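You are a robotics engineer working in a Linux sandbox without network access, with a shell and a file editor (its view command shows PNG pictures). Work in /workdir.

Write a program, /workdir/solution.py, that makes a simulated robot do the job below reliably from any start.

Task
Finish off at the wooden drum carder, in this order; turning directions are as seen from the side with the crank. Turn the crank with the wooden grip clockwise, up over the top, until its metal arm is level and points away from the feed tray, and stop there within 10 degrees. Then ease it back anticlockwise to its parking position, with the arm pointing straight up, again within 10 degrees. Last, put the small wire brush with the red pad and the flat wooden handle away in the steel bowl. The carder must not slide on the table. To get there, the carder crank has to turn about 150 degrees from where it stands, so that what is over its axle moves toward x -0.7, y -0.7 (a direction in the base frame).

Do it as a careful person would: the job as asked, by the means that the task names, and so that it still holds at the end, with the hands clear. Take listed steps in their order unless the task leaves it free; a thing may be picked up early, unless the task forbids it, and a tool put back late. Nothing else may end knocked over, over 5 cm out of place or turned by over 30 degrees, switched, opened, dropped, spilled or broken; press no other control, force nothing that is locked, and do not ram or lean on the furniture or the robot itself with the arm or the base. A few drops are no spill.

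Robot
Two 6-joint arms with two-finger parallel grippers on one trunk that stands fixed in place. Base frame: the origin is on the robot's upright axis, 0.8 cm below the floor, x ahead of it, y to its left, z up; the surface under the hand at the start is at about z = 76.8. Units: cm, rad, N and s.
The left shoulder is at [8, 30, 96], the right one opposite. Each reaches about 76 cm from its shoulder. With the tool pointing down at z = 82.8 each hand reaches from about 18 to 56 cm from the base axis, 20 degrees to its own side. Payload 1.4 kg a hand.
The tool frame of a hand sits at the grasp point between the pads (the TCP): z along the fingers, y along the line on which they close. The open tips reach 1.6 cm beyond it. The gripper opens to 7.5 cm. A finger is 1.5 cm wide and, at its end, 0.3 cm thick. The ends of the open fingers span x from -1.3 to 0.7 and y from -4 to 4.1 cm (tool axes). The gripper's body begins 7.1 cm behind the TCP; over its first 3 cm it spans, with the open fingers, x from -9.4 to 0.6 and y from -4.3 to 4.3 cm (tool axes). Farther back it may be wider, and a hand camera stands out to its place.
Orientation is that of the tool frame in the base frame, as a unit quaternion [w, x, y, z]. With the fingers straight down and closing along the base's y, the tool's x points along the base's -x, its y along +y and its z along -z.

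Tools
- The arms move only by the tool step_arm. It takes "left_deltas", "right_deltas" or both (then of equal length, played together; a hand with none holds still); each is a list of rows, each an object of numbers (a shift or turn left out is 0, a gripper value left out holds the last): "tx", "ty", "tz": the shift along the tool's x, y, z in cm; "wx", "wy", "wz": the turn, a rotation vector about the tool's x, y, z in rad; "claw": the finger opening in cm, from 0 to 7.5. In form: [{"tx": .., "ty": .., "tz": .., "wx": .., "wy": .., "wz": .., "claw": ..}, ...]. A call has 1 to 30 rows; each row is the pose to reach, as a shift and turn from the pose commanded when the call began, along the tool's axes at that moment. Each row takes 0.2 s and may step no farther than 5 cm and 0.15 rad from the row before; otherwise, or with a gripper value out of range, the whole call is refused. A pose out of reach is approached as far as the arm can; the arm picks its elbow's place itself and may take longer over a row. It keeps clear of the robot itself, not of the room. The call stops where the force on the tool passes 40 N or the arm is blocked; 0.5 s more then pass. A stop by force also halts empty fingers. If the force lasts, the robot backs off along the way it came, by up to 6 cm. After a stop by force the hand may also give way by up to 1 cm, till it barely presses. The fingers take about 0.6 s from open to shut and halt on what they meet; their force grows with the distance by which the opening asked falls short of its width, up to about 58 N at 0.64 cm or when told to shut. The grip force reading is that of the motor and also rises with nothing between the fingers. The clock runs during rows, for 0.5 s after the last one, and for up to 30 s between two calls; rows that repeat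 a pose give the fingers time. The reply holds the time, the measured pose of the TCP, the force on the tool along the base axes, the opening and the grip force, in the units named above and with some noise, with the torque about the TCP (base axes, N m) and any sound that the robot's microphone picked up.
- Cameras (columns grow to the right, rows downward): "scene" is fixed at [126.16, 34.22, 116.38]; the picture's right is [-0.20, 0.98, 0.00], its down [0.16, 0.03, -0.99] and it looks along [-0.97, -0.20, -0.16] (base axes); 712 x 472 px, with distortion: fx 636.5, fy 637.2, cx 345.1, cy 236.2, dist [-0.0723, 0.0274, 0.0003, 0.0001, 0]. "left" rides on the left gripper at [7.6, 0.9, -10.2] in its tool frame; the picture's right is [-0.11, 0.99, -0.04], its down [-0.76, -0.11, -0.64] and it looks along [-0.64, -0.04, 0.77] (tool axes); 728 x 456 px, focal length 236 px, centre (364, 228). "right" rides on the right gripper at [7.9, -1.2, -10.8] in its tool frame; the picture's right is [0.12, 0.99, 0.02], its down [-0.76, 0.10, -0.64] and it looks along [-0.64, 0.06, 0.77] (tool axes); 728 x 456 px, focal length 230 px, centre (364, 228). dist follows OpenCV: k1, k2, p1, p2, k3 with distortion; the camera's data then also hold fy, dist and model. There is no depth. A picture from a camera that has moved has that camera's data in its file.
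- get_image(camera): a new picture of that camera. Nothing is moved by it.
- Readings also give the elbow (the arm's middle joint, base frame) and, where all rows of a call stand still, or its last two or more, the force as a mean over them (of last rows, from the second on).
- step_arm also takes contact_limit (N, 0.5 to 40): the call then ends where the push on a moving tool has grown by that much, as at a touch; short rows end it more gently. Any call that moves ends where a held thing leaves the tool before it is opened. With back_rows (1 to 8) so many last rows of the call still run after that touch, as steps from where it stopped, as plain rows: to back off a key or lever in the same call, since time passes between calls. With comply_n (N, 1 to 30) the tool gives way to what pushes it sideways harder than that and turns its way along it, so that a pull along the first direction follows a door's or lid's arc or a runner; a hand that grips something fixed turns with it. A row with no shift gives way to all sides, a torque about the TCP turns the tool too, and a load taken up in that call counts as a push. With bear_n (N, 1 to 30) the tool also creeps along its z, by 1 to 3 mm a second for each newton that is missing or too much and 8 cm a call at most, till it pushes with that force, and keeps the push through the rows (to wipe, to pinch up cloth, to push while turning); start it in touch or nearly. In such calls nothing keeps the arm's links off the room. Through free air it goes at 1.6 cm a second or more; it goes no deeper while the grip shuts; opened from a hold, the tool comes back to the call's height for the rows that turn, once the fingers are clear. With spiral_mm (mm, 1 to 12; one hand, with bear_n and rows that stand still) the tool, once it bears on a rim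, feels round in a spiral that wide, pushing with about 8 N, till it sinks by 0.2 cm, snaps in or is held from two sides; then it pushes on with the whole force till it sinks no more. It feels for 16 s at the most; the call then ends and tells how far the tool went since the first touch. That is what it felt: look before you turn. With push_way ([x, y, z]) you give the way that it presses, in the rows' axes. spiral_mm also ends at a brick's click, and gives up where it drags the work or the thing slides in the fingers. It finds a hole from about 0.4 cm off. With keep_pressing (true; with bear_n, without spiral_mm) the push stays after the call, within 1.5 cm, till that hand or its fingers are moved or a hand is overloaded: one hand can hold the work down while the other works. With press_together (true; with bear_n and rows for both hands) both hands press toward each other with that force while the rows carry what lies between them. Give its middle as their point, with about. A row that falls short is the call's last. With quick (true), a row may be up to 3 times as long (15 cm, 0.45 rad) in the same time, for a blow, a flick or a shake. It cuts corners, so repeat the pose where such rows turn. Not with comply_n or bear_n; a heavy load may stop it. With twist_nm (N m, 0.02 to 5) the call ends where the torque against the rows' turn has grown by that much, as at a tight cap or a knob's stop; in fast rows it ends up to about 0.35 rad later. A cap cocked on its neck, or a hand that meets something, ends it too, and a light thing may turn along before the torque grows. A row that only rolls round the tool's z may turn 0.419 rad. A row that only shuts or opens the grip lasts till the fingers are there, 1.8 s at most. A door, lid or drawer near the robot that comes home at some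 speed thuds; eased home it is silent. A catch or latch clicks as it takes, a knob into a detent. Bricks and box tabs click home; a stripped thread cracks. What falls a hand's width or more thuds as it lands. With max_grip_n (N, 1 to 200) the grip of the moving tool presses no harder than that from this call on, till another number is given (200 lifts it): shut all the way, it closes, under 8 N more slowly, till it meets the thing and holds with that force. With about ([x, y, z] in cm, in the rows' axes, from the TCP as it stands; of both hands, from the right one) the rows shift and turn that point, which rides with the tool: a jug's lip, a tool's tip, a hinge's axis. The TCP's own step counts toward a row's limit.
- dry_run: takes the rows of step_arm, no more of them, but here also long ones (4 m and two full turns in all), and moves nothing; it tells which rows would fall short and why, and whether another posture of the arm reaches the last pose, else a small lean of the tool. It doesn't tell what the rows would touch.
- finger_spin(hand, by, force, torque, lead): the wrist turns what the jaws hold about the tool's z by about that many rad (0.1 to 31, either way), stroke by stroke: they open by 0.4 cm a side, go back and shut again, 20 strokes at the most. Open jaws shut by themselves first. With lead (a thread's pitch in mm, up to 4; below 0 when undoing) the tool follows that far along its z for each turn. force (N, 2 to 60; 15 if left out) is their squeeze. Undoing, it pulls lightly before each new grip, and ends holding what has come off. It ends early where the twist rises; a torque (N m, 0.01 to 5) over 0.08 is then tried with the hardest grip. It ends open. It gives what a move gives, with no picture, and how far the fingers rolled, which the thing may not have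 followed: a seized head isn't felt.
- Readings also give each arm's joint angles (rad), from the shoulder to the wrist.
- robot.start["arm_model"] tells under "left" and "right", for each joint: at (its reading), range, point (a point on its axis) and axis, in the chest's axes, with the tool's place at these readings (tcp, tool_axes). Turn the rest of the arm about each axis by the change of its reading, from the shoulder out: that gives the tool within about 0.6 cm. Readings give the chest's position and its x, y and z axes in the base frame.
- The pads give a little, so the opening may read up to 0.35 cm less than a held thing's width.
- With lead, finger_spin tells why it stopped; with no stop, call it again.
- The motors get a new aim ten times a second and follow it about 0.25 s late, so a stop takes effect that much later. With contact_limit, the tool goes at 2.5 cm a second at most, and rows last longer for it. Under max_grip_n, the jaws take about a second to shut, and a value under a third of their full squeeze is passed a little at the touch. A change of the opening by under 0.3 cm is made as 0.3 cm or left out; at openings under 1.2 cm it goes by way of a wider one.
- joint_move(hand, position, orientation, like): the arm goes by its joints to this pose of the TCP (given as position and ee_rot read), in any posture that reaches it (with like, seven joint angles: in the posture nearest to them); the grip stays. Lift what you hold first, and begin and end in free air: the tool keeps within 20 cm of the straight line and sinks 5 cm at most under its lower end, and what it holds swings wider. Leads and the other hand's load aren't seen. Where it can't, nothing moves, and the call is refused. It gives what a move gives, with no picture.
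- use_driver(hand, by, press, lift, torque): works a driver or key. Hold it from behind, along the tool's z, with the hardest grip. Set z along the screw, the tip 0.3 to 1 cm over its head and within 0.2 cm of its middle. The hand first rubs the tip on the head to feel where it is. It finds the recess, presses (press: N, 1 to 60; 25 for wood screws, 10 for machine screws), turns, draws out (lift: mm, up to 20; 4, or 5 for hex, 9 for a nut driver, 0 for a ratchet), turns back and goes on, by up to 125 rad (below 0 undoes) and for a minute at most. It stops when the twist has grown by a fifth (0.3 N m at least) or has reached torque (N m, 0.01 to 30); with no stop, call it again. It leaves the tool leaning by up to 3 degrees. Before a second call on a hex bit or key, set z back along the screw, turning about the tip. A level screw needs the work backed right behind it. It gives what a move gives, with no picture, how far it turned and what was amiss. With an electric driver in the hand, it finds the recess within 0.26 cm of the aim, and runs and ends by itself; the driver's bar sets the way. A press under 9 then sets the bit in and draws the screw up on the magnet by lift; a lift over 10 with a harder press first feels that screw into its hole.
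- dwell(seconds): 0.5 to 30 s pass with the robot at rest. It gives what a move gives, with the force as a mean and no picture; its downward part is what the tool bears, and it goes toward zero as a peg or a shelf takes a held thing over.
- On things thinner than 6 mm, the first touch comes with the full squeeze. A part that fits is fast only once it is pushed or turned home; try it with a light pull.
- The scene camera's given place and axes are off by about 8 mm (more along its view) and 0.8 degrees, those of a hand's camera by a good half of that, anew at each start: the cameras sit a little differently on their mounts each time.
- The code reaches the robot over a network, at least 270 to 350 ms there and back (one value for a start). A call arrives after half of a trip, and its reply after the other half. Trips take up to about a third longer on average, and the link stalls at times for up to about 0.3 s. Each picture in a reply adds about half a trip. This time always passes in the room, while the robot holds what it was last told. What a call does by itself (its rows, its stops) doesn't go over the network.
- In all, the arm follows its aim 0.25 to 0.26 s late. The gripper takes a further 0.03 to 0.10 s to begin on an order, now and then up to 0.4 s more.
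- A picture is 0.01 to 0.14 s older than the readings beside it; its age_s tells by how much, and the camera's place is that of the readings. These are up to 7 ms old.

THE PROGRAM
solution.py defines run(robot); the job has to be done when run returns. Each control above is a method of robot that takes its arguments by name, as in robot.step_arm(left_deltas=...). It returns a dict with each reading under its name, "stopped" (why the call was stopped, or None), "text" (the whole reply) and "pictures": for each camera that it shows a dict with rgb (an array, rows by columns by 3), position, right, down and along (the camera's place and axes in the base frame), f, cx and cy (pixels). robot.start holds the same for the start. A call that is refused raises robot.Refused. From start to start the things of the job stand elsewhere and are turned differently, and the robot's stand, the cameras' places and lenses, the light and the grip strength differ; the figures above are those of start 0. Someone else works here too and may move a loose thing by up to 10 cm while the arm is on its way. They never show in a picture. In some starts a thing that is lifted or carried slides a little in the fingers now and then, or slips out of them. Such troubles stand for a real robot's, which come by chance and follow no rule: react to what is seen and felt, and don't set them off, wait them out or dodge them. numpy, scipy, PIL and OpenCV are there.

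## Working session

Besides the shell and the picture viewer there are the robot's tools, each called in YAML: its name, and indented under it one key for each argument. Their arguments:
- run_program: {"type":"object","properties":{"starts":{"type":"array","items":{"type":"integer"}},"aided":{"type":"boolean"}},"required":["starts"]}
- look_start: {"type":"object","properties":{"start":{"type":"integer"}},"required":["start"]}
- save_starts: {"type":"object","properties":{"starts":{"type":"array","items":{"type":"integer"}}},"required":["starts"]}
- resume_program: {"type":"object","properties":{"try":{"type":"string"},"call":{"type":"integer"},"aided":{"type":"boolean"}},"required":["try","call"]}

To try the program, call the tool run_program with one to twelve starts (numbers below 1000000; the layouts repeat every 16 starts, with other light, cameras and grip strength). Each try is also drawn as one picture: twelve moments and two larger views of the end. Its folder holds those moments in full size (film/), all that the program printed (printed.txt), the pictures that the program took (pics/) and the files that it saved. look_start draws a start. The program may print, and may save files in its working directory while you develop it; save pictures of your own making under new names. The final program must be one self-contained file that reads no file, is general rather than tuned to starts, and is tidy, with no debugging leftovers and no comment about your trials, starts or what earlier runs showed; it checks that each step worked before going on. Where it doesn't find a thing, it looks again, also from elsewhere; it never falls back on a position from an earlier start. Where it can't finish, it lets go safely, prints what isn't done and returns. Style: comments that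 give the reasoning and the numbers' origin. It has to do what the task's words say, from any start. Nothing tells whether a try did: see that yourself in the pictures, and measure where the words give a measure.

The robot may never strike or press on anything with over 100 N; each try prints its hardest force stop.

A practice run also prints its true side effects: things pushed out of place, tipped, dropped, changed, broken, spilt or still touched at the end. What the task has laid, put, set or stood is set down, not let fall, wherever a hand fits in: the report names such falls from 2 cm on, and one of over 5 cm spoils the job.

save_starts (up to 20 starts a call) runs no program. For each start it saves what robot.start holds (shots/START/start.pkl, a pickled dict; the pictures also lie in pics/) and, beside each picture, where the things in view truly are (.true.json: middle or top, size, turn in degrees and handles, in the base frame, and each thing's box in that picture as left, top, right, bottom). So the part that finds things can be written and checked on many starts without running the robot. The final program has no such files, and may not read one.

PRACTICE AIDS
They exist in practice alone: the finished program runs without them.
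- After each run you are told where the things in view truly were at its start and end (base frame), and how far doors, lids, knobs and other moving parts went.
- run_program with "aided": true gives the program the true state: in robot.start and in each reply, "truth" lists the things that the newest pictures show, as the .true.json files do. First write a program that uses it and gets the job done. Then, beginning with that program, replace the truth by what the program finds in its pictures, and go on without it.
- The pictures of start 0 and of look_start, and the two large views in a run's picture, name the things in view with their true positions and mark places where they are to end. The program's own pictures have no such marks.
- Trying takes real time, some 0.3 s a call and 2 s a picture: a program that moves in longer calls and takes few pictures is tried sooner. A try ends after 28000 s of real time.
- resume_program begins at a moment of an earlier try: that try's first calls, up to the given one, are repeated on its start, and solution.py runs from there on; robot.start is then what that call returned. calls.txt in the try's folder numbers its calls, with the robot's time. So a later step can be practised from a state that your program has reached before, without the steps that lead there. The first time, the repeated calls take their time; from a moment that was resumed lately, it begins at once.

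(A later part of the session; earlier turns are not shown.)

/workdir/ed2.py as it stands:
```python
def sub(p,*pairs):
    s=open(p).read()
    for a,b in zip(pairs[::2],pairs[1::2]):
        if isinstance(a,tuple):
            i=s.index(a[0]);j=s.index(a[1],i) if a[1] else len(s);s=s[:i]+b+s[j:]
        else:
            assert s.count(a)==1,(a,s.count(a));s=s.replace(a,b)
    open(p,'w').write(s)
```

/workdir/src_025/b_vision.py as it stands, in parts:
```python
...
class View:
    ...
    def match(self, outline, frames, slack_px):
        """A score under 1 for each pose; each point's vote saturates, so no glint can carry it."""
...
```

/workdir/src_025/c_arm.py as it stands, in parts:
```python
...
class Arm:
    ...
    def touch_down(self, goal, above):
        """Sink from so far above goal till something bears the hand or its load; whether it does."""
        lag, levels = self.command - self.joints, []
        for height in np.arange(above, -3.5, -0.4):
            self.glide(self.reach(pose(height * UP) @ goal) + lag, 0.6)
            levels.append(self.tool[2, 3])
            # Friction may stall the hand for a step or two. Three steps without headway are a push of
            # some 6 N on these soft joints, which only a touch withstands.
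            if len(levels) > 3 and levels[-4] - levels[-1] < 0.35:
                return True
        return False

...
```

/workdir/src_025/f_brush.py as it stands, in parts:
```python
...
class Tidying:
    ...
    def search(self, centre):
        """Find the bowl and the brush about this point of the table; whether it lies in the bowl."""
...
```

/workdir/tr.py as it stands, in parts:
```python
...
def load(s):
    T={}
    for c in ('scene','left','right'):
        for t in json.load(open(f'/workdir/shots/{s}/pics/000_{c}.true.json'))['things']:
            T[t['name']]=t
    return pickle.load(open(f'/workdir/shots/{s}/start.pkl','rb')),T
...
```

run_program:
  starts: [208,209,210,211,212,213,214,215,216,217,218,219]

```text
start 208: the program ran to its end; ended at 302 s after 166 calls; force stops 0; side effects: none; picture: runs/026_start208/film.png
truly, at the start (base frame, cm): carder crank middle [66.7, -0.7, 91.6], turned to -100.0 degrees (shut 0.0, open 360.0); wire flick brush middle [42.2, 8.6, 78.1], turned -148.0 degrees; steel mixing bowl middle [58.2, 26.3, 81.5], turned -148.0 degrees; doffer pin middle [33.0, -39.5, 77.7], turned 10.0 degrees; white packing brush middle [55.0, -29.8, 79.6], turned -60.0 degrees; flat screwdriver middle [26.7, -55.5, 78.4], turned 4.0 degrees; wooden crank grip middle [66.0, 6.9, 94.5], turned to -0.0 degrees (shut 0.0, open 360.0); carding drum middle [75.6, -11.8, 90.3], turned to -100.0 degrees (shut 0.0, open 360.0)
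truly, at the end (base frame, cm): carder crank middle [65.2, -2.4, 92.9], turned to -38.5 degrees (shut 0.0, open 360.0); wire flick brush middle [59.5, 30.6, 84.5], turned -106.0 degrees; steel mixing bowl middle [58.2, 26.2, 81.5], turned -148.0 degrees; wooden crank grip middle [60.9, 1.4, 98.8], turned to -64.7 degrees (shut 0.0, open 360.0); doffer pin middle [33.0, -39.5, 77.7], turned 10.0 degrees; flat screwdriver middle [26.7, -55.5, 78.4], turned 4.0 degrees; carding drum middle [75.6, -11.8, 90.4], turned to -38.5 degrees (shut 0.0, open 360.0); sponge middle [5.0, -76.0, 92.2]; white packing brush middle [55.0, -29.8, 79.6], turned -60.0 degrees; drum carder middle [85.7, -2.2, 88.6], turned -133.0 degrees; small carding roller middle [89.0, -3.3, 91.4], turned to 10.3 degrees (shut 0.0, open 360.0)
truly, parts that move: carder crank turns from 0 (shut) to 360 (open) degrees: -100 at the start, -100.1 to 49.8 on the way, -38.5 at the end; wooden crank grip turns from 0 (shut) to 360 (open) degrees: -0 at the start, -151.1 to -0 on the way, -64.7 at the end; carding drum turns from 0 (shut) to 360 (open) degrees: -100 at the start, -100.1 to 49.8 on the way, -38.5 at the end; kitchen scale tare button slides from 0 (shut) to 2 (open) mm: -0 at the start, -0 to -0 on the way, -0 at the end; small carding roller turns from 0 (shut) to 360 (open) degrees: 26.8 at the start, -13.4 to 26.8 on the way, 10.3 at the end
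Done: turning the crank level.
Done: parking the crank.
Backing off: the left arm was stopped (stopped in row 3 (left hand): the held thing left the tool; the commanded pose is now the measured one).
Backing off: the left arm was stopped (stopped in row 6 (left hand): the held thing left the tool; the commanded pose is now the measured one).
Done: putting the brush in the bowl.
Done: seeing that the crank is still parked.

start 209: the program ran to its end; ended at 188 s after 110 calls; force stops 0; side effects: none; picture: runs/026_start209/film.png
truly, at the start (base frame, cm): carder crank middle [57.6, -17.3, 91.0], turned to -100.0 degrees (shut 0.0, open 360.0); wire flick brush middle [34.2, -4.7, 77.5], turned -138.0 degrees; steel mixing bowl middle [52.2, 9.0, 80.9], turned -143.0 degrees; white packing brush middle [43.2, -42.9, 79.0], turned -43.0 degrees; carding drum middle [65.3, -29.3, 89.7], turned to -100.0 degrees (shut 0.0, open 360.0); doffer pin middle [33.0, -53.3, 77.1], turned -21.0 degrees; wooden crank grip middle [57.7, -9.6, 93.9], turned to -0.0 degrees (shut 0.0, open 360.0); drum carder middle [76.3, -20.8, 88.0], turned -139.0 degrees; small carding roller middle [79.6, -22.2, 90.7], turned to 26.8 degrees (shut 0.0, open 360.0)
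truly, at the end (base frame, cm): carder crank middle [55.9, -18.8, 92.3], turned to -38.6 degrees (shut 0.0, open 360.0); wire flick brush middle [55.8, 12.1, 84.0], turned -136.0 degrees; steel mixing bowl middle [52.3, 8.9, 80.9], turned -143.0 degrees; wooden crank grip middle [52.0, -14.6, 98.2], turned to -63.7 degrees (shut 0.0, open 360.0); doffer pin middle [33.0, -53.3, 77.1], turned -21.0 degrees; white packing brush middle [43.2, -42.9, 79.0], turned -43.0 degrees; flat screwdriver middle [6.1, -62.5, 77.6], turned -35.0 degrees; carding drum middle [65.3, -29.3, 89.8], turned to -38.6 degrees (shut 0.0, open 360.0); drum carder middle [76.3, -20.8, 88.0], turned -139.0 degrees; small carding roller middle [79.6, -22.2, 90.7], turned to 10.4 degrees (shut 0.0, open 360.0)
truly, parts that move: carder crank turns from 0 (shut) to 360 (open) degrees: -100 at the start, -100.1 to 49.7 on the way, -38.6 at the end; carding drum turns from 0 (shut) to 360 (open) degrees: -100 at the start, -100.1 to 49.7 on the way, -38.6 at the end; wooden crank grip turns from 0 (shut) to 360 (open) degrees: -0 at the start, -150.6 to -0 on the way, -63.7 at the end; small carding roller turns from 0 (shut) to 360 (open) degrees: 26.8 at the start, -13.3 to 26.9 on the way, 10.4 at the end
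Done: turning the crank level.
Done: parking the crank.
Done: putting the brush in the bowl.
Done: seeing that the crank is still parked.

start 210: the program ran to its end; ended at 249 s after 136 calls; force stops 0; side effects: none; picture: runs/026_start210/film.png
truly, at the start (base frame, cm): carder crank middle [67.7, -11.3, 90.7], turned to -100.0 degrees (shut 0.0, open 360.0); wire flick brush middle [43.0, 1.4, 77.3], turned -119.0 degrees; steel mixing bowl middle [60.6, 14.6, 80.6], turned -155.0 degrees; doffer pin middle [38.7, -45.4, 76.8], turned 0.0 degrees; white packing brush middle [54.3, -38.6, 78.7], turned -70.0 degrees; carding drum middle [75.5, -23.2, 89.4], turned to -100.0 degrees (shut 0.0, open 360.0); wooden crank grip middle [67.8, -3.6, 93.7], turned to -0.0 degrees (shut 0.0, open 360.0); flat screwdriver middle [15.2, -62.2, 77.6], turned -117.0 degrees
truly, at the end (base frame, cm): carder crank middle [66.0, -12.8, 92.0], turned to -39.0 degrees (shut 0.0, open 360.0); wire flick brush middle [61.1, 9.9, 83.7], turned 92.0 degrees; steel mixing bowl middle [60.6, 14.7, 80.6], turned -156.0 degrees; wooden crank grip middle [62.2, -8.6, 97.9], turned to -63.7 degrees (shut 0.0, open 360.0); doffer pin middle [38.7, -45.4, 76.8], turned 0.0 degrees; flat screwdriver middle [15.2, -62.2, 77.6], turned -117.0 degrees; carding drum middle [75.5, -23.2, 89.5], turned to -39.0 degrees (shut 0.0, open 360.0); white packing brush middle [54.3, -38.6, 78.7], turned -70.0 degrees; drum carder middle [86.5, -14.6, 87.7], turned -138.0 degrees; small carding roller middle [89.7, -16.0, 90.5], turned to 10.5 degrees (shut 0.0, open 360.0); sponge middle [-0.8, -80.5, 91.4]
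truly, parts that move: carder crank turns from 0 (shut) to 360 (open) degrees: -100 at the start, -100 to 48.2 on the way, -39 at the end; carding drum turns from 0 (shut) to 360 (open) degrees: -100 at the start, -100 to 48.2 on the way, -39 at the end; wooden crank grip turns from 0 (shut) to 360 (open) degrees: -0 at the start, -148.5 to -0 on the way, -63.7 at the end; small carding roller turns from 0 (shut) to 360 (open) degrees: 26.8 at the start, -12.9 to 26.8 on the way, 10.5 at the end
Done: turning the crank level.
Done: parking the crank.
Backing off: the left arm was stopped (stopped in row 3 (left hand): the held thing left the tool; the commanded pose is now the measured one).
Done: putting the brush in the bowl.
Done: seeing that the crank is still parked.

start 211: the program ran to its end; ended at 190 s after 110 calls; force stops 0; side effects: none; picture: runs/026_start211/film.png
truly, at the start (base frame, cm): carder crank middle [58.7, -11.9, 91.3], turned to -100.0 degrees (shut 0.0, open 360.0); wire flick brush middle [33.7, -2.2, 77.8], turned -122.0 degrees; steel mixing bowl middle [48.3, 14.3, 81.2], turned -145.0 degrees; white packing brush middle [46.9, -39.8, 79.2], turned -28.0 degrees; doffer pin middle [30.3, -48.7, 77.4], turned -2.0 degrees; carding drum middle [67.9, -22.7, 89.9], turned to -100.0 degrees (shut 0.0, open 360.0); wooden crank grip middle [57.7, -4.3, 94.2], turned to -0.0 degrees (shut 0.0, open 360.0); drum carder middle [77.7, -12.8, 88.2], turned -131.0 degrees; small carding roller middle [81.1, -13.7, 91.0], turned to 26.8 degrees (shut 0.0, open 360.0)
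truly, at the end (base frame, cm): carder crank middle [57.2, -13.6, 92.5], turned to -38.5 degrees (shut 0.0, open 360.0); wire flick brush middle [50.6, 18.3, 84.3], turned -121.0 degrees; steel mixing bowl middle [48.3, 14.2, 81.2], turned -144.0 degrees; wooden crank grip middle [52.8, -10.0, 98.5], turned to -63.7 degrees (shut 0.0, open 360.0); doffer pin middle [30.3, -48.7, 77.4], turned -2.0 degrees; flat screwdriver middle [19.7, -69.7, 78.0], turned -1.0 degrees; white packing brush middle [46.9, -39.8, 79.2], turned -28.0 degrees; carding drum middle [67.9, -22.7, 90.1], turned to -38.5 degrees (shut 0.0, open 360.0); drum carder middle [77.7, -12.8, 88.2], turned -131.0 degrees; small carding roller middle [81.1, -13.7, 91.0], turned to 10.3 degrees (shut 0.0, open 360.0)
truly, parts that move: carder crank turns from 0 (shut) to 360 (open) degrees: -100 at the start, -100.5 to 49 on the way, -38.5 at the end; carding drum turns from 0 (shut) to 360 (open) degrees: -100 at the start, -100.5 to 49 on the way, -38.5 at the end; wooden crank grip turns from 0 (shut) to 360 (open) degrees: -0 at the start, -149.5 to 0.1 on the way, -63.7 at the end; small carding roller turns from 0 (shut) to 360 (open) degrees: 26.8 at the start, -13.1 to 27 on the way, 10.3 at the end
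Done: turning the crank level.
Done: parking the crank.
Done: putting the brush in the bowl.
Done: seeing that the crank is still parked.

start 212: the program ran to its end; ended at 225 s after 118 calls; force stops 0; side effects: none; picture: runs/026_start212/film.png
truly, at the start (base frame, cm): carder crank middle [62.2, -13.4, 91.6], turned to -100.0 degrees (shut 0.0, open 360.0); wire flick brush middle [38.3, -3.3, 78.1], turned -134.0 degrees; steel mixing bowl middle [55.3, 13.1, 81.5], turned -141.0 degrees; doffer pin middle [38.5, -48.8, 77.7], turned -31.0 degrees; white packing brush middle [49.0, -40.8, 79.5], turned -58.0 degrees; carding drum middle [70.8, -24.7, 90.3], turned to -100.0 degrees (shut 0.0, open 360.0); wooden crank grip middle [61.7, -5.7, 94.5], turned to -0.0 degrees (shut 0.0, open 360.0); flat screwdriver middle [15.8, -60.7, 78.3], turned -48.0 degrees; drum carder middle [81.1, -15.4, 88.5], turned -134.0 degrees
truly, at the end (base frame, cm): carder crank middle [60.6, -15.0, 92.9], turned to -38.1 degrees (shut 0.0, open 360.0); wire flick brush middle [55.2, 8.6, 84.5], turned 88.0 degrees; steel mixing bowl middle [55.4, 13.2, 81.5], turned -143.0 degrees; wooden crank grip middle [56.4, -11.2, 98.8], turned to -63.0 degrees (shut 0.0, open 360.0); doffer pin middle [38.5, -48.8, 77.7], turned -31.0 degrees; flat screwdriver middle [15.8, -60.7, 78.3], turned -48.0 degrees; white packing brush middle [49.0, -40.8, 79.5], turned -58.0 degrees; carding drum middle [70.7, -24.8, 90.4], turned to -38.1 degrees (shut 0.0, open 360.0); drum carder middle [81.1, -15.4, 88.5], turned -134.0 degrees
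truly, parts that move: carder crank turns from 0 (shut) to 360 (open) degrees: -100 at the start, -100.2 to 49.8 on the way, -38.1 at the end; carding drum turns from 0 (shut) to 360 (open) degrees: -100 at the start, -100.2 to 49.8 on the way, -38.1 at the end; wooden crank grip turns from 0 (shut) to 360 (open) degrees: -0 at the start, -150.5 to -0 on the way, -63 at the end; small carding roller turns from 0 (shut) to 360 (open) degrees: 26.8 at the start, -13.4 to 26.9 on the way, 10.2 at the end
Done: turning the crank level.
Done: parking the crank.
Done: putting the brush in the bowl.
Done: seeing that the crank is still parked.

start 213: the program ran to its end; ended at 198 s after 111 calls; force stops 0; side effects: none; picture: runs/026_start213/film.png
truly, at the start (base frame, cm): carder crank middle [56.5, -21.4, 90.6], turned to -100.0 degrees (shut 0.0, open 360.0); wire flick brush middle [33.1, -9.3, 77.1], turned -137.0 degrees; steel mixing bowl middle [51.8, 5.2, 80.5], turned -154.0 degrees; white packing brush middle [39.9, -47.7, 78.5], turned -49.0 degrees; carding drum middle [63.8, -33.6, 89.3], turned to -100.0 degrees (shut 0.0, open 360.0); wooden crank grip middle [56.9, -13.8, 93.5], turned to -0.0 degrees (shut 0.0, open 360.0); idler pulley middle [65.2, -50.4, 89.3], turned to 95.9 degrees (shut 0.0, open 360.0); drum carder middle [75.1, -25.5, 87.5], turned -141.0 degrees; small carding roller middle [78.3, -27.0, 90.3], turned to 26.8 degrees (shut 0.0, open 360.0); flat screwdriver middle [9.9, -62.3, 77.3], turned -107.0 degrees
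truly, at the end (base frame, cm): carder crank middle [54.7, -22.9, 91.9], turned to -38.1 degrees (shut 0.0, open 360.0); wire flick brush middle [55.1, 8.4, 83.5], turned -136.0 degrees; steel mixing bowl middle [51.9, 5.1, 80.5], turned -152.0 degrees; wooden crank grip middle [51.0, -18.6, 97.8], turned to -62.9 degrees (shut 0.0, open 360.0); doffer pin middle [27.7, -61.5, 76.6], turned -32.0 degrees; white packing brush middle [39.9, -47.7, 78.5], turned -49.0 degrees; flat screwdriver middle [9.9, -62.3, 77.3], turned -107.0 degrees; carding drum middle [63.7, -33.6, 89.4], turned to -38.1 degrees (shut 0.0, open 360.0); drum carder middle [75.1, -25.5, 87.5], turned -141.0 degrees; small carding roller middle [78.3, -27.0, 90.3], turned to 10.2 degrees (shut 0.0, open 360.0)
truly, parts that move: carder crank turns from 0 (shut) to 360 (open) degrees: -100 at the start, -100 to 49.2 on the way, -38.1 at the end; carding drum turns from 0 (shut) to 360 (open) degrees: -100 at the start, -100 to 49.2 on the way, -38.1 at the end; wooden crank grip turns from 0 (shut) to 360 (open) degrees: -0 at the start, -149.2 to -0 on the way, -62.9 at the end; idler pulley turns from 0 (shut) to 360 (open) degrees: 95.9 at the start, -47.2 to 95.9 on the way, 36.5 at the end; small carding roller turns from 0 (shut) to 360 (open) degrees: 26.8 at the start, -13.2 to 26.8 on the way, 10.2 at the end
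Done: turning the crank level.
Done: parking the crank.
Done: putting the brush in the bowl.
Done: seeing that the crank is still parked.

start 214: the program ran to its end; ended at 205 s after 116 calls; force stops 0; side effects: none; picture: runs/026_start214/film.png
truly, at the start (base frame, cm): carder crank middle [62.9, -10.4, 90.6], turned to -100.0 degrees (shut 0.0, open 360.0); wire flick brush middle [39.7, 0.9, 77.1], turned -133.0 degrees; steel mixing bowl middle [56.3, 17.3, 80.5], turned -150.0 degrees; white packing brush middle [47.2, -37.9, 78.6], turned -85.0 degrees; doffer pin middle [28.3, -43.4, 76.6], turned -73.0 degrees; carding drum middle [70.6, -22.4, 89.3], turned to -100.0 degrees (shut 0.0, open 360.0); idler pulley middle [72.5, -39.1, 89.3], turned to 95.9 degrees (shut 0.0, open 360.0); wooden crank grip middle [63.1, -2.8, 93.5], turned to -0.0 degrees (shut 0.0, open 360.0)
truly, at the end (base frame, cm): carder crank middle [61.2, -11.9, 91.9], turned to -38.3 degrees (shut 0.0, open 360.0); wire flick brush middle [58.7, 21.3, 83.5], turned -121.0 degrees; steel mixing bowl middle [56.3, 17.3, 80.5], turned -150.0 degrees; wooden crank grip middle [57.3, -7.8, 97.8], turned to -62.9 degrees (shut 0.0, open 360.0); doffer pin middle [28.3, -43.4, 76.6], turned -73.0 degrees; flat screwdriver middle [11.7, -52.7, 77.3], turned -38.0 degrees; white packing brush middle [47.2, -37.9, 78.6], turned -85.0 degrees; carding drum middle [70.6, -22.4, 89.4], turned to -38.3 degrees (shut 0.0, open 360.0); drum carder middle [81.7, -14.0, 87.6], turned -139.0 degrees; small carding roller middle [84.9, -15.3, 90.4], turned to 10.3 degrees (shut 0.0, open 360.0); kitchen scale tare button middle [28.6, -83.2, 77.7], slid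 to -0.0 (shut 0.0, open 0.2)
truly, parts that move: carder crank turns from 0 (shut) to 360 (open) degrees: -100 at the start, -100 to 48.4 on the way, -38.3 at the end; carding drum turns from 0 (shut) to 360 (open) degrees: -100 at the start, -100 to 48.4 on the way, -38.3 at the end; idler pulley turns from 0 (shut) to 360 (open) degrees: 95.9 at the start, -46.4 to 95.9 on the way, 36.8 at the end; wooden crank grip turns from 0 (shut) to 360 (open) degrees: -0 at the start, -147.9 to -0 on the way, -62.9 at the end; small carding roller turns from 0 (shut) to 360 (open) degrees: 26.8 at the start, -13 to 26.8 on the way, 10.3 at the end; kitchen scale tare button slides from 0 (shut) to 2 (open) mm: -0 at the start, -0 to -0 on the way, -0 at the end
Done: turning the crank level.
Done: parking the crank.
Done: putting the brush in the bowl.
Done: seeing that the crank is still parked.

start 215: the program ran to its end; ended at 252 s after 139 calls; force stops 0; side effects: none; picture: runs/026_start215/film.png
truly, at the start (base frame, cm): carder crank middle [65.7, -13.6, 90.5], turned to -100.0 degrees (shut 0.0, open 360.0); wire flick brush middle [41.3, 0.5, 77.0], turned -131.0 degrees; steel mixing bowl middle [60.5, 13.7, 80.4], turned -130.0 degrees; doffer pin middle [28.4, -49.1, 76.6], turned -111.0 degrees; white packing brush middle [50.8, -39.0, 78.4], turned -39.0 degrees; carding drum middle [73.0, -25.8, 89.2], turned to -100.0 degrees (shut 0.0, open 360.0); wooden crank grip middle [66.1, -6.0, 93.4], turned to -0.0 degrees (shut 0.0, open 360.0); flat screwdriver middle [12.8, -56.1, 77.1], turned -119.0 degrees
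truly, at the end (base frame, cm): carder crank middle [63.9, -15.1, 91.8], turned to -37.8 degrees (shut 0.0, open 360.0); wire flick brush middle [62.6, 17.9, 83.4], turned -120.0 degrees; steel mixing bowl middle [60.4, 13.7, 80.4], turned -131.0 degrees; wooden crank grip middle [60.1, -10.8, 97.7], turned to -64.8 degrees (shut 0.0, open 360.0); doffer pin middle [28.4, -49.1, 76.6], turned -111.0 degrees; flat screwdriver middle [12.8, -56.1, 77.1], turned -119.0 degrees; white packing brush middle [50.8, -39.0, 78.4], turned -39.0 degrees; carding drum middle [72.9, -25.8, 89.3], turned to -37.8 degrees (shut 0.0, open 360.0); drum carder middle [84.3, -17.7, 87.4], turned -141.0 degrees
truly, parts that move: carder crank turns from 0 (shut) to 360 (open) degrees: -100 at the start, -100.2 to 48.8 on the way, -37.8 at the end; carding drum turns from 0 (shut) to 360 (open) degrees: -100 at the start, -100.2 to 48.8 on the way, -37.8 at the end; wooden crank grip turns from 0 (shut) to 360 (open) degrees: -0 at the start, -149.5 to -0 on the way, -64.8 at the end; small carding roller turns from 0 (shut) to 360 (open) degrees: 26.8 at the start, -13.1 to 26.9 on the way, 10.1 at the end
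Done: turning the crank level.
Done: parking the crank.
Backing off: the fingers missed the brush.
Done: putting the brush in the bowl.
Done: seeing that the crank is still parked.

start 216: the program ran to its end; ended at 195 s after 114 calls; force stops 0; side effects: none; picture: runs/026_start216/film.png
truly, at the start (base frame, cm): carder crank middle [58.2, -26.5, 90.5], turned to -100.0 degrees (shut 0.0, open 360.0); wire flick brush middle [34.4, -14.0, 77.1], turned -136.0 degrees; steel mixing bowl middle [51.6, 1.0, 80.4], turned -149.0 degrees; wooden crank grip middle [58.6, -18.8, 93.5], turned to -0.0 degrees (shut 0.0, open 360.0); carding drum middle [65.5, -38.7, 89.2], turned to -100.0 degrees (shut 0.0, open 360.0); white packing brush middle [42.8, -52.4, 78.5], turned -42.0 degrees; doffer pin middle [20.7, -57.2, 76.7], turned -55.0 degrees; drum carder middle [76.8, -30.6, 87.5], turned -141.0 degrees; idler pulley middle [66.9, -55.5, 89.2], turned to 95.9 degrees (shut 0.0, open 360.0); small carding roller middle [80.0, -32.1, 90.3], turned to 26.8 degrees (shut 0.0, open 360.0)
truly, at the end (base frame, cm): carder crank middle [56.4, -28.0, 91.8], turned to -37.7 degrees (shut 0.0, open 360.0); wire flick brush middle [55.1, 4.4, 83.6], turned -135.0 degrees; steel mixing bowl middle [51.7, 1.0, 80.4], turned -149.0 degrees; wooden crank grip middle [52.6, -23.7, 97.7], turned to -62.2 degrees (shut 0.0, open 360.0); doffer pin middle [20.7, -57.2, 76.7], turned -55.0 degrees; white packing brush middle [42.8, -52.4, 78.5], turned -42.0 degrees; carding drum middle [65.4, -38.7, 89.3], turned to -37.7 degrees (shut 0.0, open 360.0); flat screwdriver middle [4.9, -72.4, 77.3], turned -87.0 degrees; drum carder middle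 [76.8, -30.6, 87.5], turned -141.0 degrees; small carding roller middle [80.0, -32.1, 90.3], turned to 10.1 degrees (shut 0.0, open 360.0)
truly, parts that move: carder crank turns from 0 (shut) to 360 (open) degrees: -100 at the start, -100 to 50.3 on the way, -37.7 at the end; wooden crank grip turns from 0 (shut) to 360 (open) degrees: -0 at the start, -149.9 to -0 on the way, -62.2 at the end; carding drum turns from 0 (shut) to 360 (open) degrees: -100 at the start, -100 to 50.3 on the way, -37.7 at the end; idler pulley turns from 0 (shut) to 360 (open) degrees: 95.9 at the start, -48.3 to 95.9 on the way, 36.1 at the end; small carding roller turns from 0 (shut) to 360 (open) degrees: 26.8 at the start, -13.5 to 26.8 on the way, 10.1 at the end
Done: turning the crank level.
Done: parking the crank.
Done: putting the brush in the bowl.
Done: seeing that the crank is still parked.

start 217: the program ran to its end; ended at 196 s after 108 calls; force stops 0; side effects: none; picture: runs/026_start217/film.png
truly, at the start (base frame, cm): carder crank middle [63.9, -8.7, 91.5], turned to -100.0 degrees (shut 0.0, open 360.0); wire flick brush middle [39.4, -0.2, 78.0], turned -121.0 degrees; steel mixing bowl middle [54.8, 16.5, 81.4], turned -121.0 degrees; doffer pin middle [34.5, -45.0, 77.5], turned -32.0 degrees; white packing brush middle [52.0, -36.5, 79.5], turned -38.0 degrees; carding drum middle [73.0, -19.6, 90.2], turned to -100.0 degrees (shut 0.0, open 360.0); flat screwdriver middle [19.7, -57.2, 78.3], turned -17.0 degrees; wooden crank grip middle [63.0, -1.1, 94.4], turned to -0.0 degrees (shut 0.0, open 360.0)
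truly, at the end (base frame, cm): carder crank middle [62.3, -10.5, 92.8], turned to -37.9 degrees (shut 0.0, open 360.0); wire flick brush middle [57.0, 20.3, 84.4], turned -120.0 degrees; steel mixing bowl middle [54.8, 16.3, 81.4], turned -119.0 degrees; wooden crank grip middle [57.9, -6.9, 98.7], turned to -64.4 degrees (shut 0.0, open 360.0); doffer pin middle [34.5, -45.0, 77.5], turned -32.0 degrees; flat screwdriver middle [19.7, -57.2, 78.3], turned -17.0 degrees; carding drum middle [73.0, -19.7, 90.3], turned to -37.9 degrees (shut 0.0, open 360.0); white packing brush middle [52.0, -36.5, 79.5], turned -38.0 degrees; drum carder middle [82.9, -9.8, 88.5], turned -131.0 degrees; small carding roller middle [86.2, -10.8, 91.2], turned to 10.2 degrees (shut 0.0, open 360.0)
truly, parts that move: carder crank turns from 0 (shut) to 360 (open) degrees: -100 at the start, -100.6 to 49.2 on the way, -37.9 at the end; carding drum turns from 0 (shut) to 360 (open) degrees: -100 at the start, -100.6 to 49.2 on the way, -37.9 at the end; wooden crank grip turns from 0 (shut) to 360 (open) degrees: -0 at the start, -150.3 to -0 on the way, -64.4 at the end; small carding roller turns from 0 (shut) to 360 (open) degrees: 26.8 at the start, -13.2 to 27 on the way, 10.2 at the end
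Done: turning the crank level.
Done: parking the crank.
Done: putting the brush in the bowl.
Done: seeing that the crank is still parked.

start 218: the program ran to its end; ended at 197 s after 116 calls; force stops 0; side effects: none; picture: runs/026_start218/film.png
truly, at the start (base frame, cm): carder crank middle [60.7, -13.1, 90.6], turned to -100.0 degrees (shut 0.0, open 360.0); wire flick brush middle [35.8, -4.8, 77.2], turned -128.0 degrees; steel mixing bowl middle [51.2, 11.8, 80.5], turned -148.0 degrees; white packing brush middle [50.9, -42.4, 78.6], turned -19.0 degrees; doffer pin middle [41.1, -57.4, 76.8], turned -1.0 degrees; carding drum middle [70.1, -23.8, 89.3], turned to -100.0 degrees (shut 0.0, open 360.0); wooden crank grip middle [59.7, -5.5, 93.6], turned to -0.0 degrees (shut 0.0, open 360.0); drum carder middle [79.8, -13.8, 87.6], turned -130.0 degrees
truly, at the end (base frame, cm): carder crank middle [59.2, -14.9, 91.9], turned to -38.0 degrees (shut 0.0, open 360.0); wire flick brush middle [53.7, 15.7, 83.6], turned -121.0 degrees; steel mixing bowl middle [51.2, 11.7, 80.5], turned -146.0 degrees; wooden crank grip middle [54.8, -11.4, 97.9], turned to -65.0 degrees (shut 0.0, open 360.0); doffer pin middle [41.1, -57.4, 76.8], turned -1.0 degrees; flat screwdriver middle [16.8, -73.4, 77.3], turned -80.0 degrees; white packing brush middle [50.9, -42.4, 78.6], turned -19.0 degrees; carding drum middle [70.1, -23.8, 89.5], turned to -38.0 degrees (shut 0.0, open 360.0); drum carder middle [79.8, -13.8, 87.6], turned -130.0 degrees; small carding roller middle [83.2, -14.6, 90.4], turned to 10.2 degrees (shut 0.0, open 360.0)
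truly, parts that move: carder crank turns from 0 (shut) to 360 (open) degrees: -100 at the start, -100.1 to 49.3 on the way, -38 at the end; carding drum turns from 0 (shut) to 360 (open) degrees: -100 at the start, -100.1 to 49.3 on the way, -38 at the end; wooden crank grip turns from 0 (shut) to 360 (open) degrees: -0 at the start, -149.6 to -0 on the way, -65 at the end; small carding roller turns from 0 (shut) to 360 (open) degrees: 26.8 at the start, -13.2 to 26.8 on the way, 10.2 at the end
Done: turning the crank level.
Done: parking the crank.
Done: putting the brush in the bowl.
Done: seeing that the crank is still parked.

start 219: the program ran to its end; ended at 200 s after 117 calls; force stops 0; side effects: none; picture: runs/026_start219/film.png
truly, at the start (base frame, cm): carder crank middle [64.7, 2.0, 90.0], turned to -100.0 degrees (shut 0.0, open 360.0); wire flick brush middle [39.8, 9.1, 76.6], turned -125.0 degrees; steel mixing bowl middle [53.6, 27.5, 79.9], turned -138.0 degrees; doffer pin middle [40.9, -33.1, 76.1], turned -43.0 degrees; white packing brush middle [55.3, -26.9, 78.0], turned -37.0 degrees; wooden crank grip middle [63.5, 9.6, 93.0], turned to -0.0 degrees (shut 0.0, open 360.0); flat screwdriver middle [23.8, -58.8, 76.8], turned -10.0 degrees; idler pulley middle [79.3, -24.6, 88.7], turned to 95.9 degrees (shut 0.0, open 360.0); carding drum middle [74.4, -8.4, 88.7], turned to -100.0 degrees (shut 0.0, open 360.0)
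truly, at the end (base frame, cm): carder crank middle [63.3, 0.2, 91.3], turned to -38.4 degrees (shut 0.0, open 360.0); wire flick brush middle [54.8, 31.9, 82.9], turned -105.0 degrees; steel mixing bowl middle [53.6, 27.4, 79.9], turned -137.0 degrees; wooden crank grip middle [58.8, 3.6, 97.2], turned to -63.9 degrees (shut 0.0, open 360.0); flat screwdriver middle [23.8, -58.8, 76.8], turned -10.0 degrees; doffer pin middle [40.9, -33.1, 76.1], turned -43.0 degrees; sponge middle [8.5, -77.6, 90.6]; carding drum middle [74.4, -8.5, 88.8], turned to -38.4 degrees (shut 0.0, open 360.0); drum carder middle [83.8, 1.8, 87.0], turned -129.0 degrees; white packing brush middle [55.3, -26.9, 78.0], turned -37.0 degrees; small carding roller middle [87.2, 1.0, 89.8], turned to 10.3 degrees (shut 0.0, open 360.0)
truly, parts that move: carder crank turns from 0 (shut) to 360 (open) degrees: -100 at the start, -100.8 to 49.1 on the way, -38.4 at the end; wooden crank grip turns from 0 (shut) to 360 (open) degrees: -0 at the start, -150 to 0.6 on the way, -63.9 at the end; idler pulley turns from 0 (shut) to 360 (open) degrees: 95.9 at the start, -47.1 to 96.7 on the way, 36.8 at the end; carding drum turns from 0 (shut) to 360 (open) degrees: -100 at the start, -100.8 to 49.1 on the way, -38.4 at the end; small carding roller turns from 0 (shut) to 360 (open) degrees: 26.8 at the start, -13.2 to 27 on the way, 10.3 at the end; belt tension pulley turns from 0 (shut) to 360 (open) degrees: 142.4 at the start, -70 to 143.5 on the way, 54.7 at the end
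Done: turning the crank level.
Done: parking the crank.
Done: putting the brush in the bowl.
Done: seeing that the crank is still parked.
```

View /workdir/runs/026_start215/film.png

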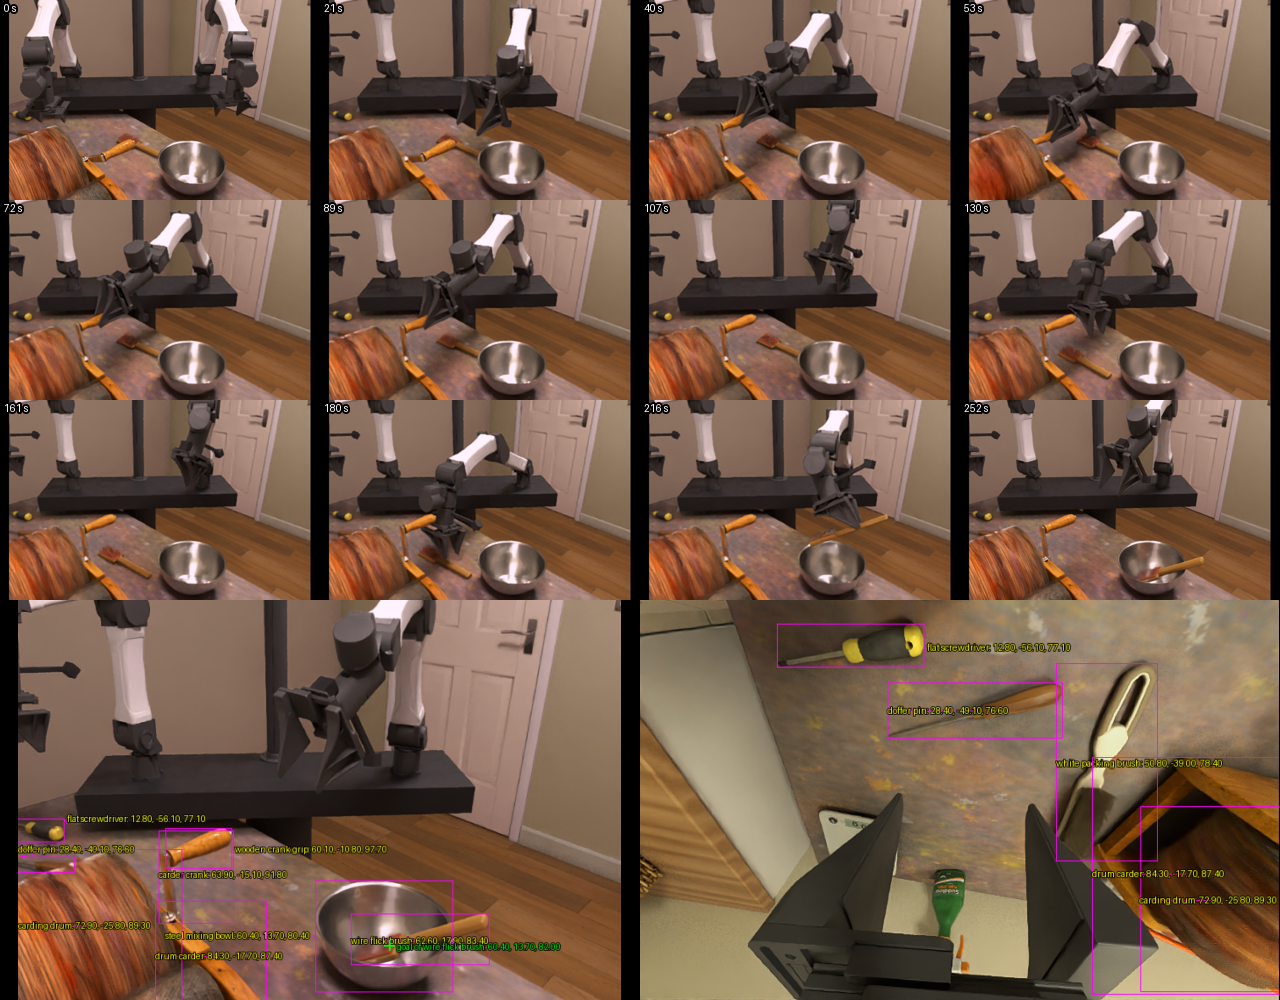

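```bash
cd /workdir && ls runs/026_start215 runs/026_start215/pics | tr '\n' ' ' | sed 's/[0-9_a-z]*\.json //g'; echo; sed -n '56,88p' runs/026_start215/calls.txt | cut -c1-110; for s in 208 210; do echo == $s; grep -B4 -i "left the tool\|stopped" runs/026_start$s/calls.txt | cut -c1-130; done
```

```text
runs/026_start215: calls.txt film film.png pics printed.txt solution.py  runs/026_start215/pics: 000_left.png 000_right.png 000_scene.png 006_left.png 009_left.png 011_left.png 012_left.png 015_left.png 021_left.png 042_left.png 043_left.png 062_left.png 076_left.png 080_left.png 084_left.png 087_left.png 091_left.png 094_left.png 097_left.png 103_left.png 112_left.png 116_left.png 118_left.png 133_left.png 141_left.png 143_left.png 146_left.png 148_left.png 150_left.png 167_left.png 169_left.png 
56 96.2 s dwell
57 97.2 s step_arm
58 99.2 s step_arm
59 101.4 s step_arm
60 101.7 s get_image
61 105.3 s step_arm
62 107.1 s step_arm
63 107.5 s get_image
64 115.8 s step_arm
65 119.7 s step_arm
66 120.0 s get_image
67 122.6 s step_arm
68 122.9 s get_image
69 128.3 s step_arm
70 130.1 s step_arm
71 130.4 s get_image
72 135.3 s step_arm
73 136.6 s step_arm
74 136.9 s get_image
75 139.7 s step_arm
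76 140.1 s get_image
77 142.1 s step_arm
78 143.6 s step_arm
79 144.7 s step_arm
80 145.7 s step_arm
81 146.8 s step_arm
82 147.0 s get_image
83 150.2 s step_arm
84 152.2 s step_arm
85 155.1 s step_arm
86 156.8 s step_arm
87 160.6 s step_arm
88 162.9 s step_arm
== 208
== 210
```

```bash
cd /workdir && python3 - <<'E'
import cv2,numpy as np,json
d='runs/026_start215/pics/'
N=['094','097','103','116','118','133']
im=[cv2.resize(cv2.imread(d+n+'_left.png'),None,fx=.6,fy=.6) for n in N]
cv2.imwrite('v/m215.png',np.vstack([np.hstack(im[:3]),np.hstack(im[3:])]))
for n in N:
    j=json.load(open(d+n+'_left.json'));print(n,{k:np.round(v,2).tolist() for k,v in j.items() if k in('position','along','right')})
E
ls runs/026_start215/film; sed -n '89,112p' runs/026_start215/calls.txt | tr '\n' ';'
```

```text
094 {'position': [55.22, 4.58, 98.13], 'right': [0.56, -0.74, 0.37], 'along': [-0.27, -0.59, -0.76]}
097 {'position': [56.68, 3.62, 92.85], 'right': [0.6, -0.77, 0.22], 'along': [-0.37, -0.51, -0.78]}
103 {'position': [56.53, 3.77, 89.06], 'right': [0.61, -0.77, 0.2], 'along': [-0.39, -0.5, -0.77]}
116 {'position': [55.08, 5.46, 97.46], 'right': [0.56, -0.74, 0.37], 'along': [-0.28, -0.59, -0.76]}
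118 {'position': [56.76, 3.55, 92.75], 'right': [0.6, -0.77, 0.22], 'along': [-0.37, -0.51, -0.78]}
133 {'position': [56.51, 3.74, 87.92], 'right': [0.61, -0.77, 0.21], 'along': [-0.38, -0.51, -0.77]}
00_0s.png
01_21s.png
02_40s.png
03_53s.png
04_72s.png
05_89s.png
06_107s.png
07_130s.png
08_161s.png
09_180s.png
10_216s.png
11_252s.png
89 163.2 s get_image;90 170.9 s step_arm;91 174.9 s step_arm;92 175.2 s get_image;93 177.8 s step_arm;94 178.2 s get_image;95 180.2 s step_arm;96 181.6 s step_arm;97 182.8 s step_arm;98 183.8 s step_arm;99 184.9 s step_arm;100 185.9 s step_arm;101 187.1 s step_arm;102 188.2 s step_arm;103 189.3 s step_arm;104 190.4 s step_arm;105 191.5 s step_arm;106 192.5 s step_arm;107 192.8 s get_image;108 195.8 s step_arm;109 197.9 s step_arm;110 199.3 s step_arm;111 200.8 s step_arm;112 203.6 s step_arm;
```

View /workdir/v/m215.png

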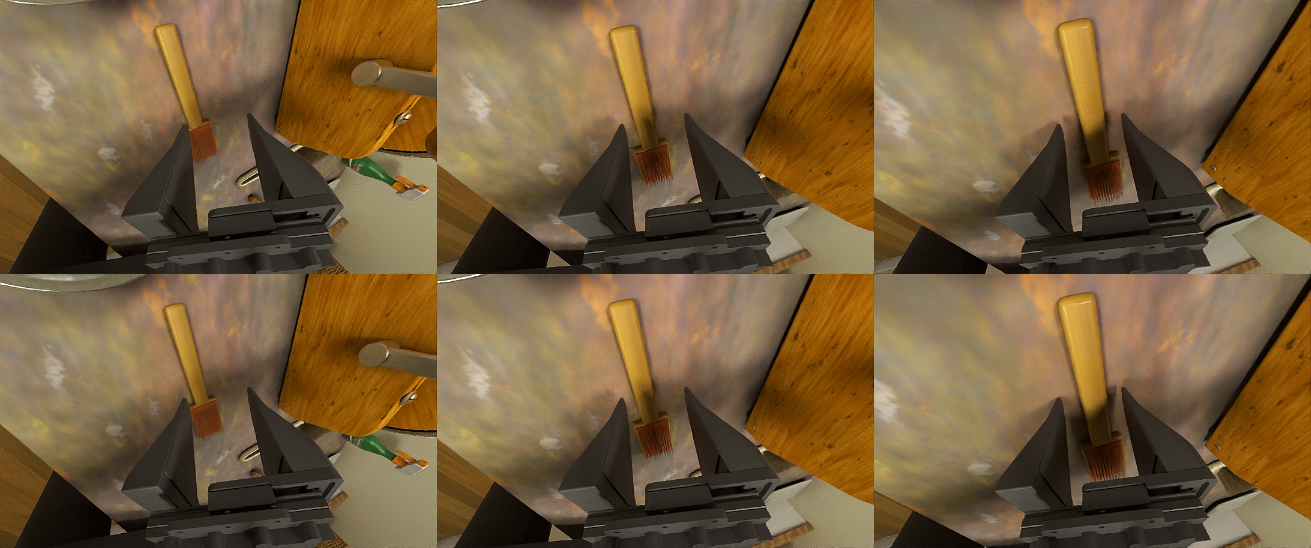

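```bash
cd /workdir && python3 - <<'E'
import glob,re,pickle,numpy as np
np.set_printoptions(precision=2,suppress=True,linewidth=200)
B=[];shown=0;two=[]
for f in sorted(glob.glob('runs/0*/printed.txt')):
    if int(f[5:8])<14 or not glob.glob(f[:-11]+'calls.pkl'): continue
    L=[l for l in open(f).read().split('\n') if re.match(r'c\d',l)];c=pickle.load(open(f[:-11]+'calls.pkl','rb'))
    for i,l in enumerate(L):
        if 'touch_down True' not in l: continue
        e=int(l.split()[0][1:]);p=[m for m in L[:i] if 'MOVED' not in m and 'TEXT' not in m][-1];a=int(p.split()[0][1:]);dz=float(re.search(r'\[(.*?)\]',l)[1].split()[2])
        z=np.array([x['left_position'][2] for x in c[a:e+1] if x['left_position']]);d=np.diff(z)
        if 'see_bowl' in p: B.append(dz-(3.4-.4*(e-a-1)))
        # least three-step headway well above the final level
        h=[z[k]-z[k+3] for k in range(len(z)-3) if z[k+3]-z[-1]>.6 and (d[k:k+3]<.05).all()]
        if h: two.append(min(h))
        if h and min(h)<.55 and shown<10: shown+=1;print(f[5:-12],p.split()[1:4],z-z[-1])
print('bowl: tool above aim at the touch',np.percentile(B,[0,5,25,50,75,100]),len(B))
print('least free-air headway',np.sort(two)[:16],len(two))
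E
```

```text
014_start64 ['see_bowl', 'there', 'PIV'] [1.92 1.89 1.53 1.52 1.34 1.17 0.99 0.8  0.7  0.38 0.23 0.11 0.  ]
020_start87 ['plan_picking', '[-3.1', '0.'] [3.07 2.36 1.82 1.5  1.21 1.05 0.92 0.77 0.34 0.04 0.02 0.  ]
022_start96 ['bring', 'PIV', '-1'] [3.38 3.39 3.17 2.99 2.75 2.4  2.05 1.58 1.21 0.71 0.41 0.37 0.3  0.03 0.  ]
022_start96 ['#58', 'brush', 'see_brush'] [2.7  1.53 1.48 2.23 1.95 1.19 0.87 0.89 0.68 0.28 0.01 0.   0.  ]
024_start64 ['bring', 'PIV', '4'] [1.75 1.74 1.6  1.5  1.35 1.07 0.68 0.49 0.18 0.14 0.08 0.  ]
024_start64 ['bring', 'PIV', '-1'] [2.28 2.25 2.15 2.   1.79 1.65 1.18 0.82 0.4  0.11 0.07 0.04 0.  ]
024_start69 ['bring', 'PIV', '0'] [ 2.    1.97  1.85  1.57  1.32  0.75  0.42  0.02 -0.05 -0.05  0.  ]
024_start77 ['bring', 'PIV', '-0'] [3.08 3.11 2.96 2.68 2.19 1.81 1.34 1.04 0.68 0.31 0.11 0.06 0.  ]
024_start77 ['bring', 'PIV', '-2'] [2.09 2.08 1.95 1.91 1.74 1.53 1.04 0.64 0.24 0.04 0.02 0.  ]
024_start82 ['bring', 'PIV', '9'] [1.39 1.4  1.34 1.03 0.6  0.33 0.24 0.05 0.01 0.  ]
bowl: tool above aim at the touch [0.42 0.7  1.23 1.45 1.58 2.71] 42
least free-air headway [0.18 0.18 0.2  0.25 0.28 0.3  0.36 0.36 0.38 0.39 0.4  0.43 0.44 0.51 0.53 0.57] 162
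```

```bash
cd /workdir && python3 - <<'E'
import glob,re,pickle,numpy as np
np.set_printoptions(precision=2,suppress=True,linewidth=200)
H={k:[] for k in range(6)};n=[]
for f in sorted(glob.glob('runs/0*/printed.txt')):
    if int(f[5:8])<14 or not glob.glob(f[:-11]+'calls.pkl'): continue
    L=[l for l in open(f).read().split('\n') if re.match(r'c\d',l)];c=pickle.load(open(f[:-11]+'calls.pkl','rb'))
    for i,l in enumerate(L):
        if 'touch_down True' not in l: continue
        e=int(l.split()[0][1:]);p=[m for m in L[:i] if 'MOVED' not in m and 'TEXT' not in m][-1];a=int(p.split()[0][1:])
        z=np.array([x['left_position'][2] for x in c[a+1:e+1] if x['left_position']])
        if 'see_brush' in p:
            d=np.diff(z[:6]);k0=d.argmin()+1 if d.min()<-.6 else 0;z=z[k0:]
        n.append(len(z))
        for k in range(len(z)-3):
            if z[k+3]-z[-1]>.5: H[min(k,5)].append(z[k]-z[k+3])
for k in H: print('window from step',k+1,np.sort(H[k])[:6],len(H[k]))
print('steps',np.sort(n)[:15],np.median(n))
E
```

```text
window from step 1 [-0.42  0.27  0.27  0.34  0.38  0.39] 158
window from step 2 [0.29 0.39 0.42 0.42 0.5  0.51] 128
window from step 3 [0.36 0.41 0.58 0.62 0.65 0.71] 92
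window from step 4 [0.42 0.44 0.53 0.68 0.74 0.86] 47
window from step 5 [0.51 0.54 0.58 0.67 0.91 0.93] 16
window from step 6 [0.47 0.67 0.73 0.79 0.86 0.91] 20
steps [4 4 4 4 4 4 4 4 5 5 5 6 7 7 7] 10.0
```

```bash
cd /workdir && cp solution.py solution_026.py && python3 - <<'E'
from ed2 import sub
sub('src/c_arm.py',('            # Friction may stall the hand for a step','                return True'),
'''            # The first three steps may go into the joints' friction. After that, three steps without
            # headway are a push of some 6 N on these soft joints, which only a touch withstands.
            if len(levels) > 6 and levels[-4] - levels[-1] < 0.35:
''')
E
cat src/*.py > solution.py; diff solution_026.py solution.py; awk 'length>120' solution.py; python3 - <<'E'
import ast,re
s=open('/workdir/solution.py').read();t=ast.parse(s)
names={n.name for n in ast.walk(t) if isinstance(n,(ast.FunctionDef,ast.ClassDef))}|{n.id for n in ast.walk(t) if isinstance(n,ast.Name) and n.id.isupper()}
print('unused:',[n for n in names if len(re.findall(r'\b'+n+r'\b',s))<2])
E
```

```text
463,465c463,465
<             # Friction may stall the hand for a step or two. Three steps without headway are a push of
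<             # some 6 N on these soft joints, which only a touch withstands.
<             if len(levels) > 3 and levels[-4] - levels[-1] < 0.35:
---
>             # The first three steps may go into the joints' friction. After that, three steps without
>             # headway are a push of some 6 N on these soft joints, which only a touch withstands.
>             if len(levels) > 6 and levels[-4] - levels[-1] < 0.35:
unused: []
```

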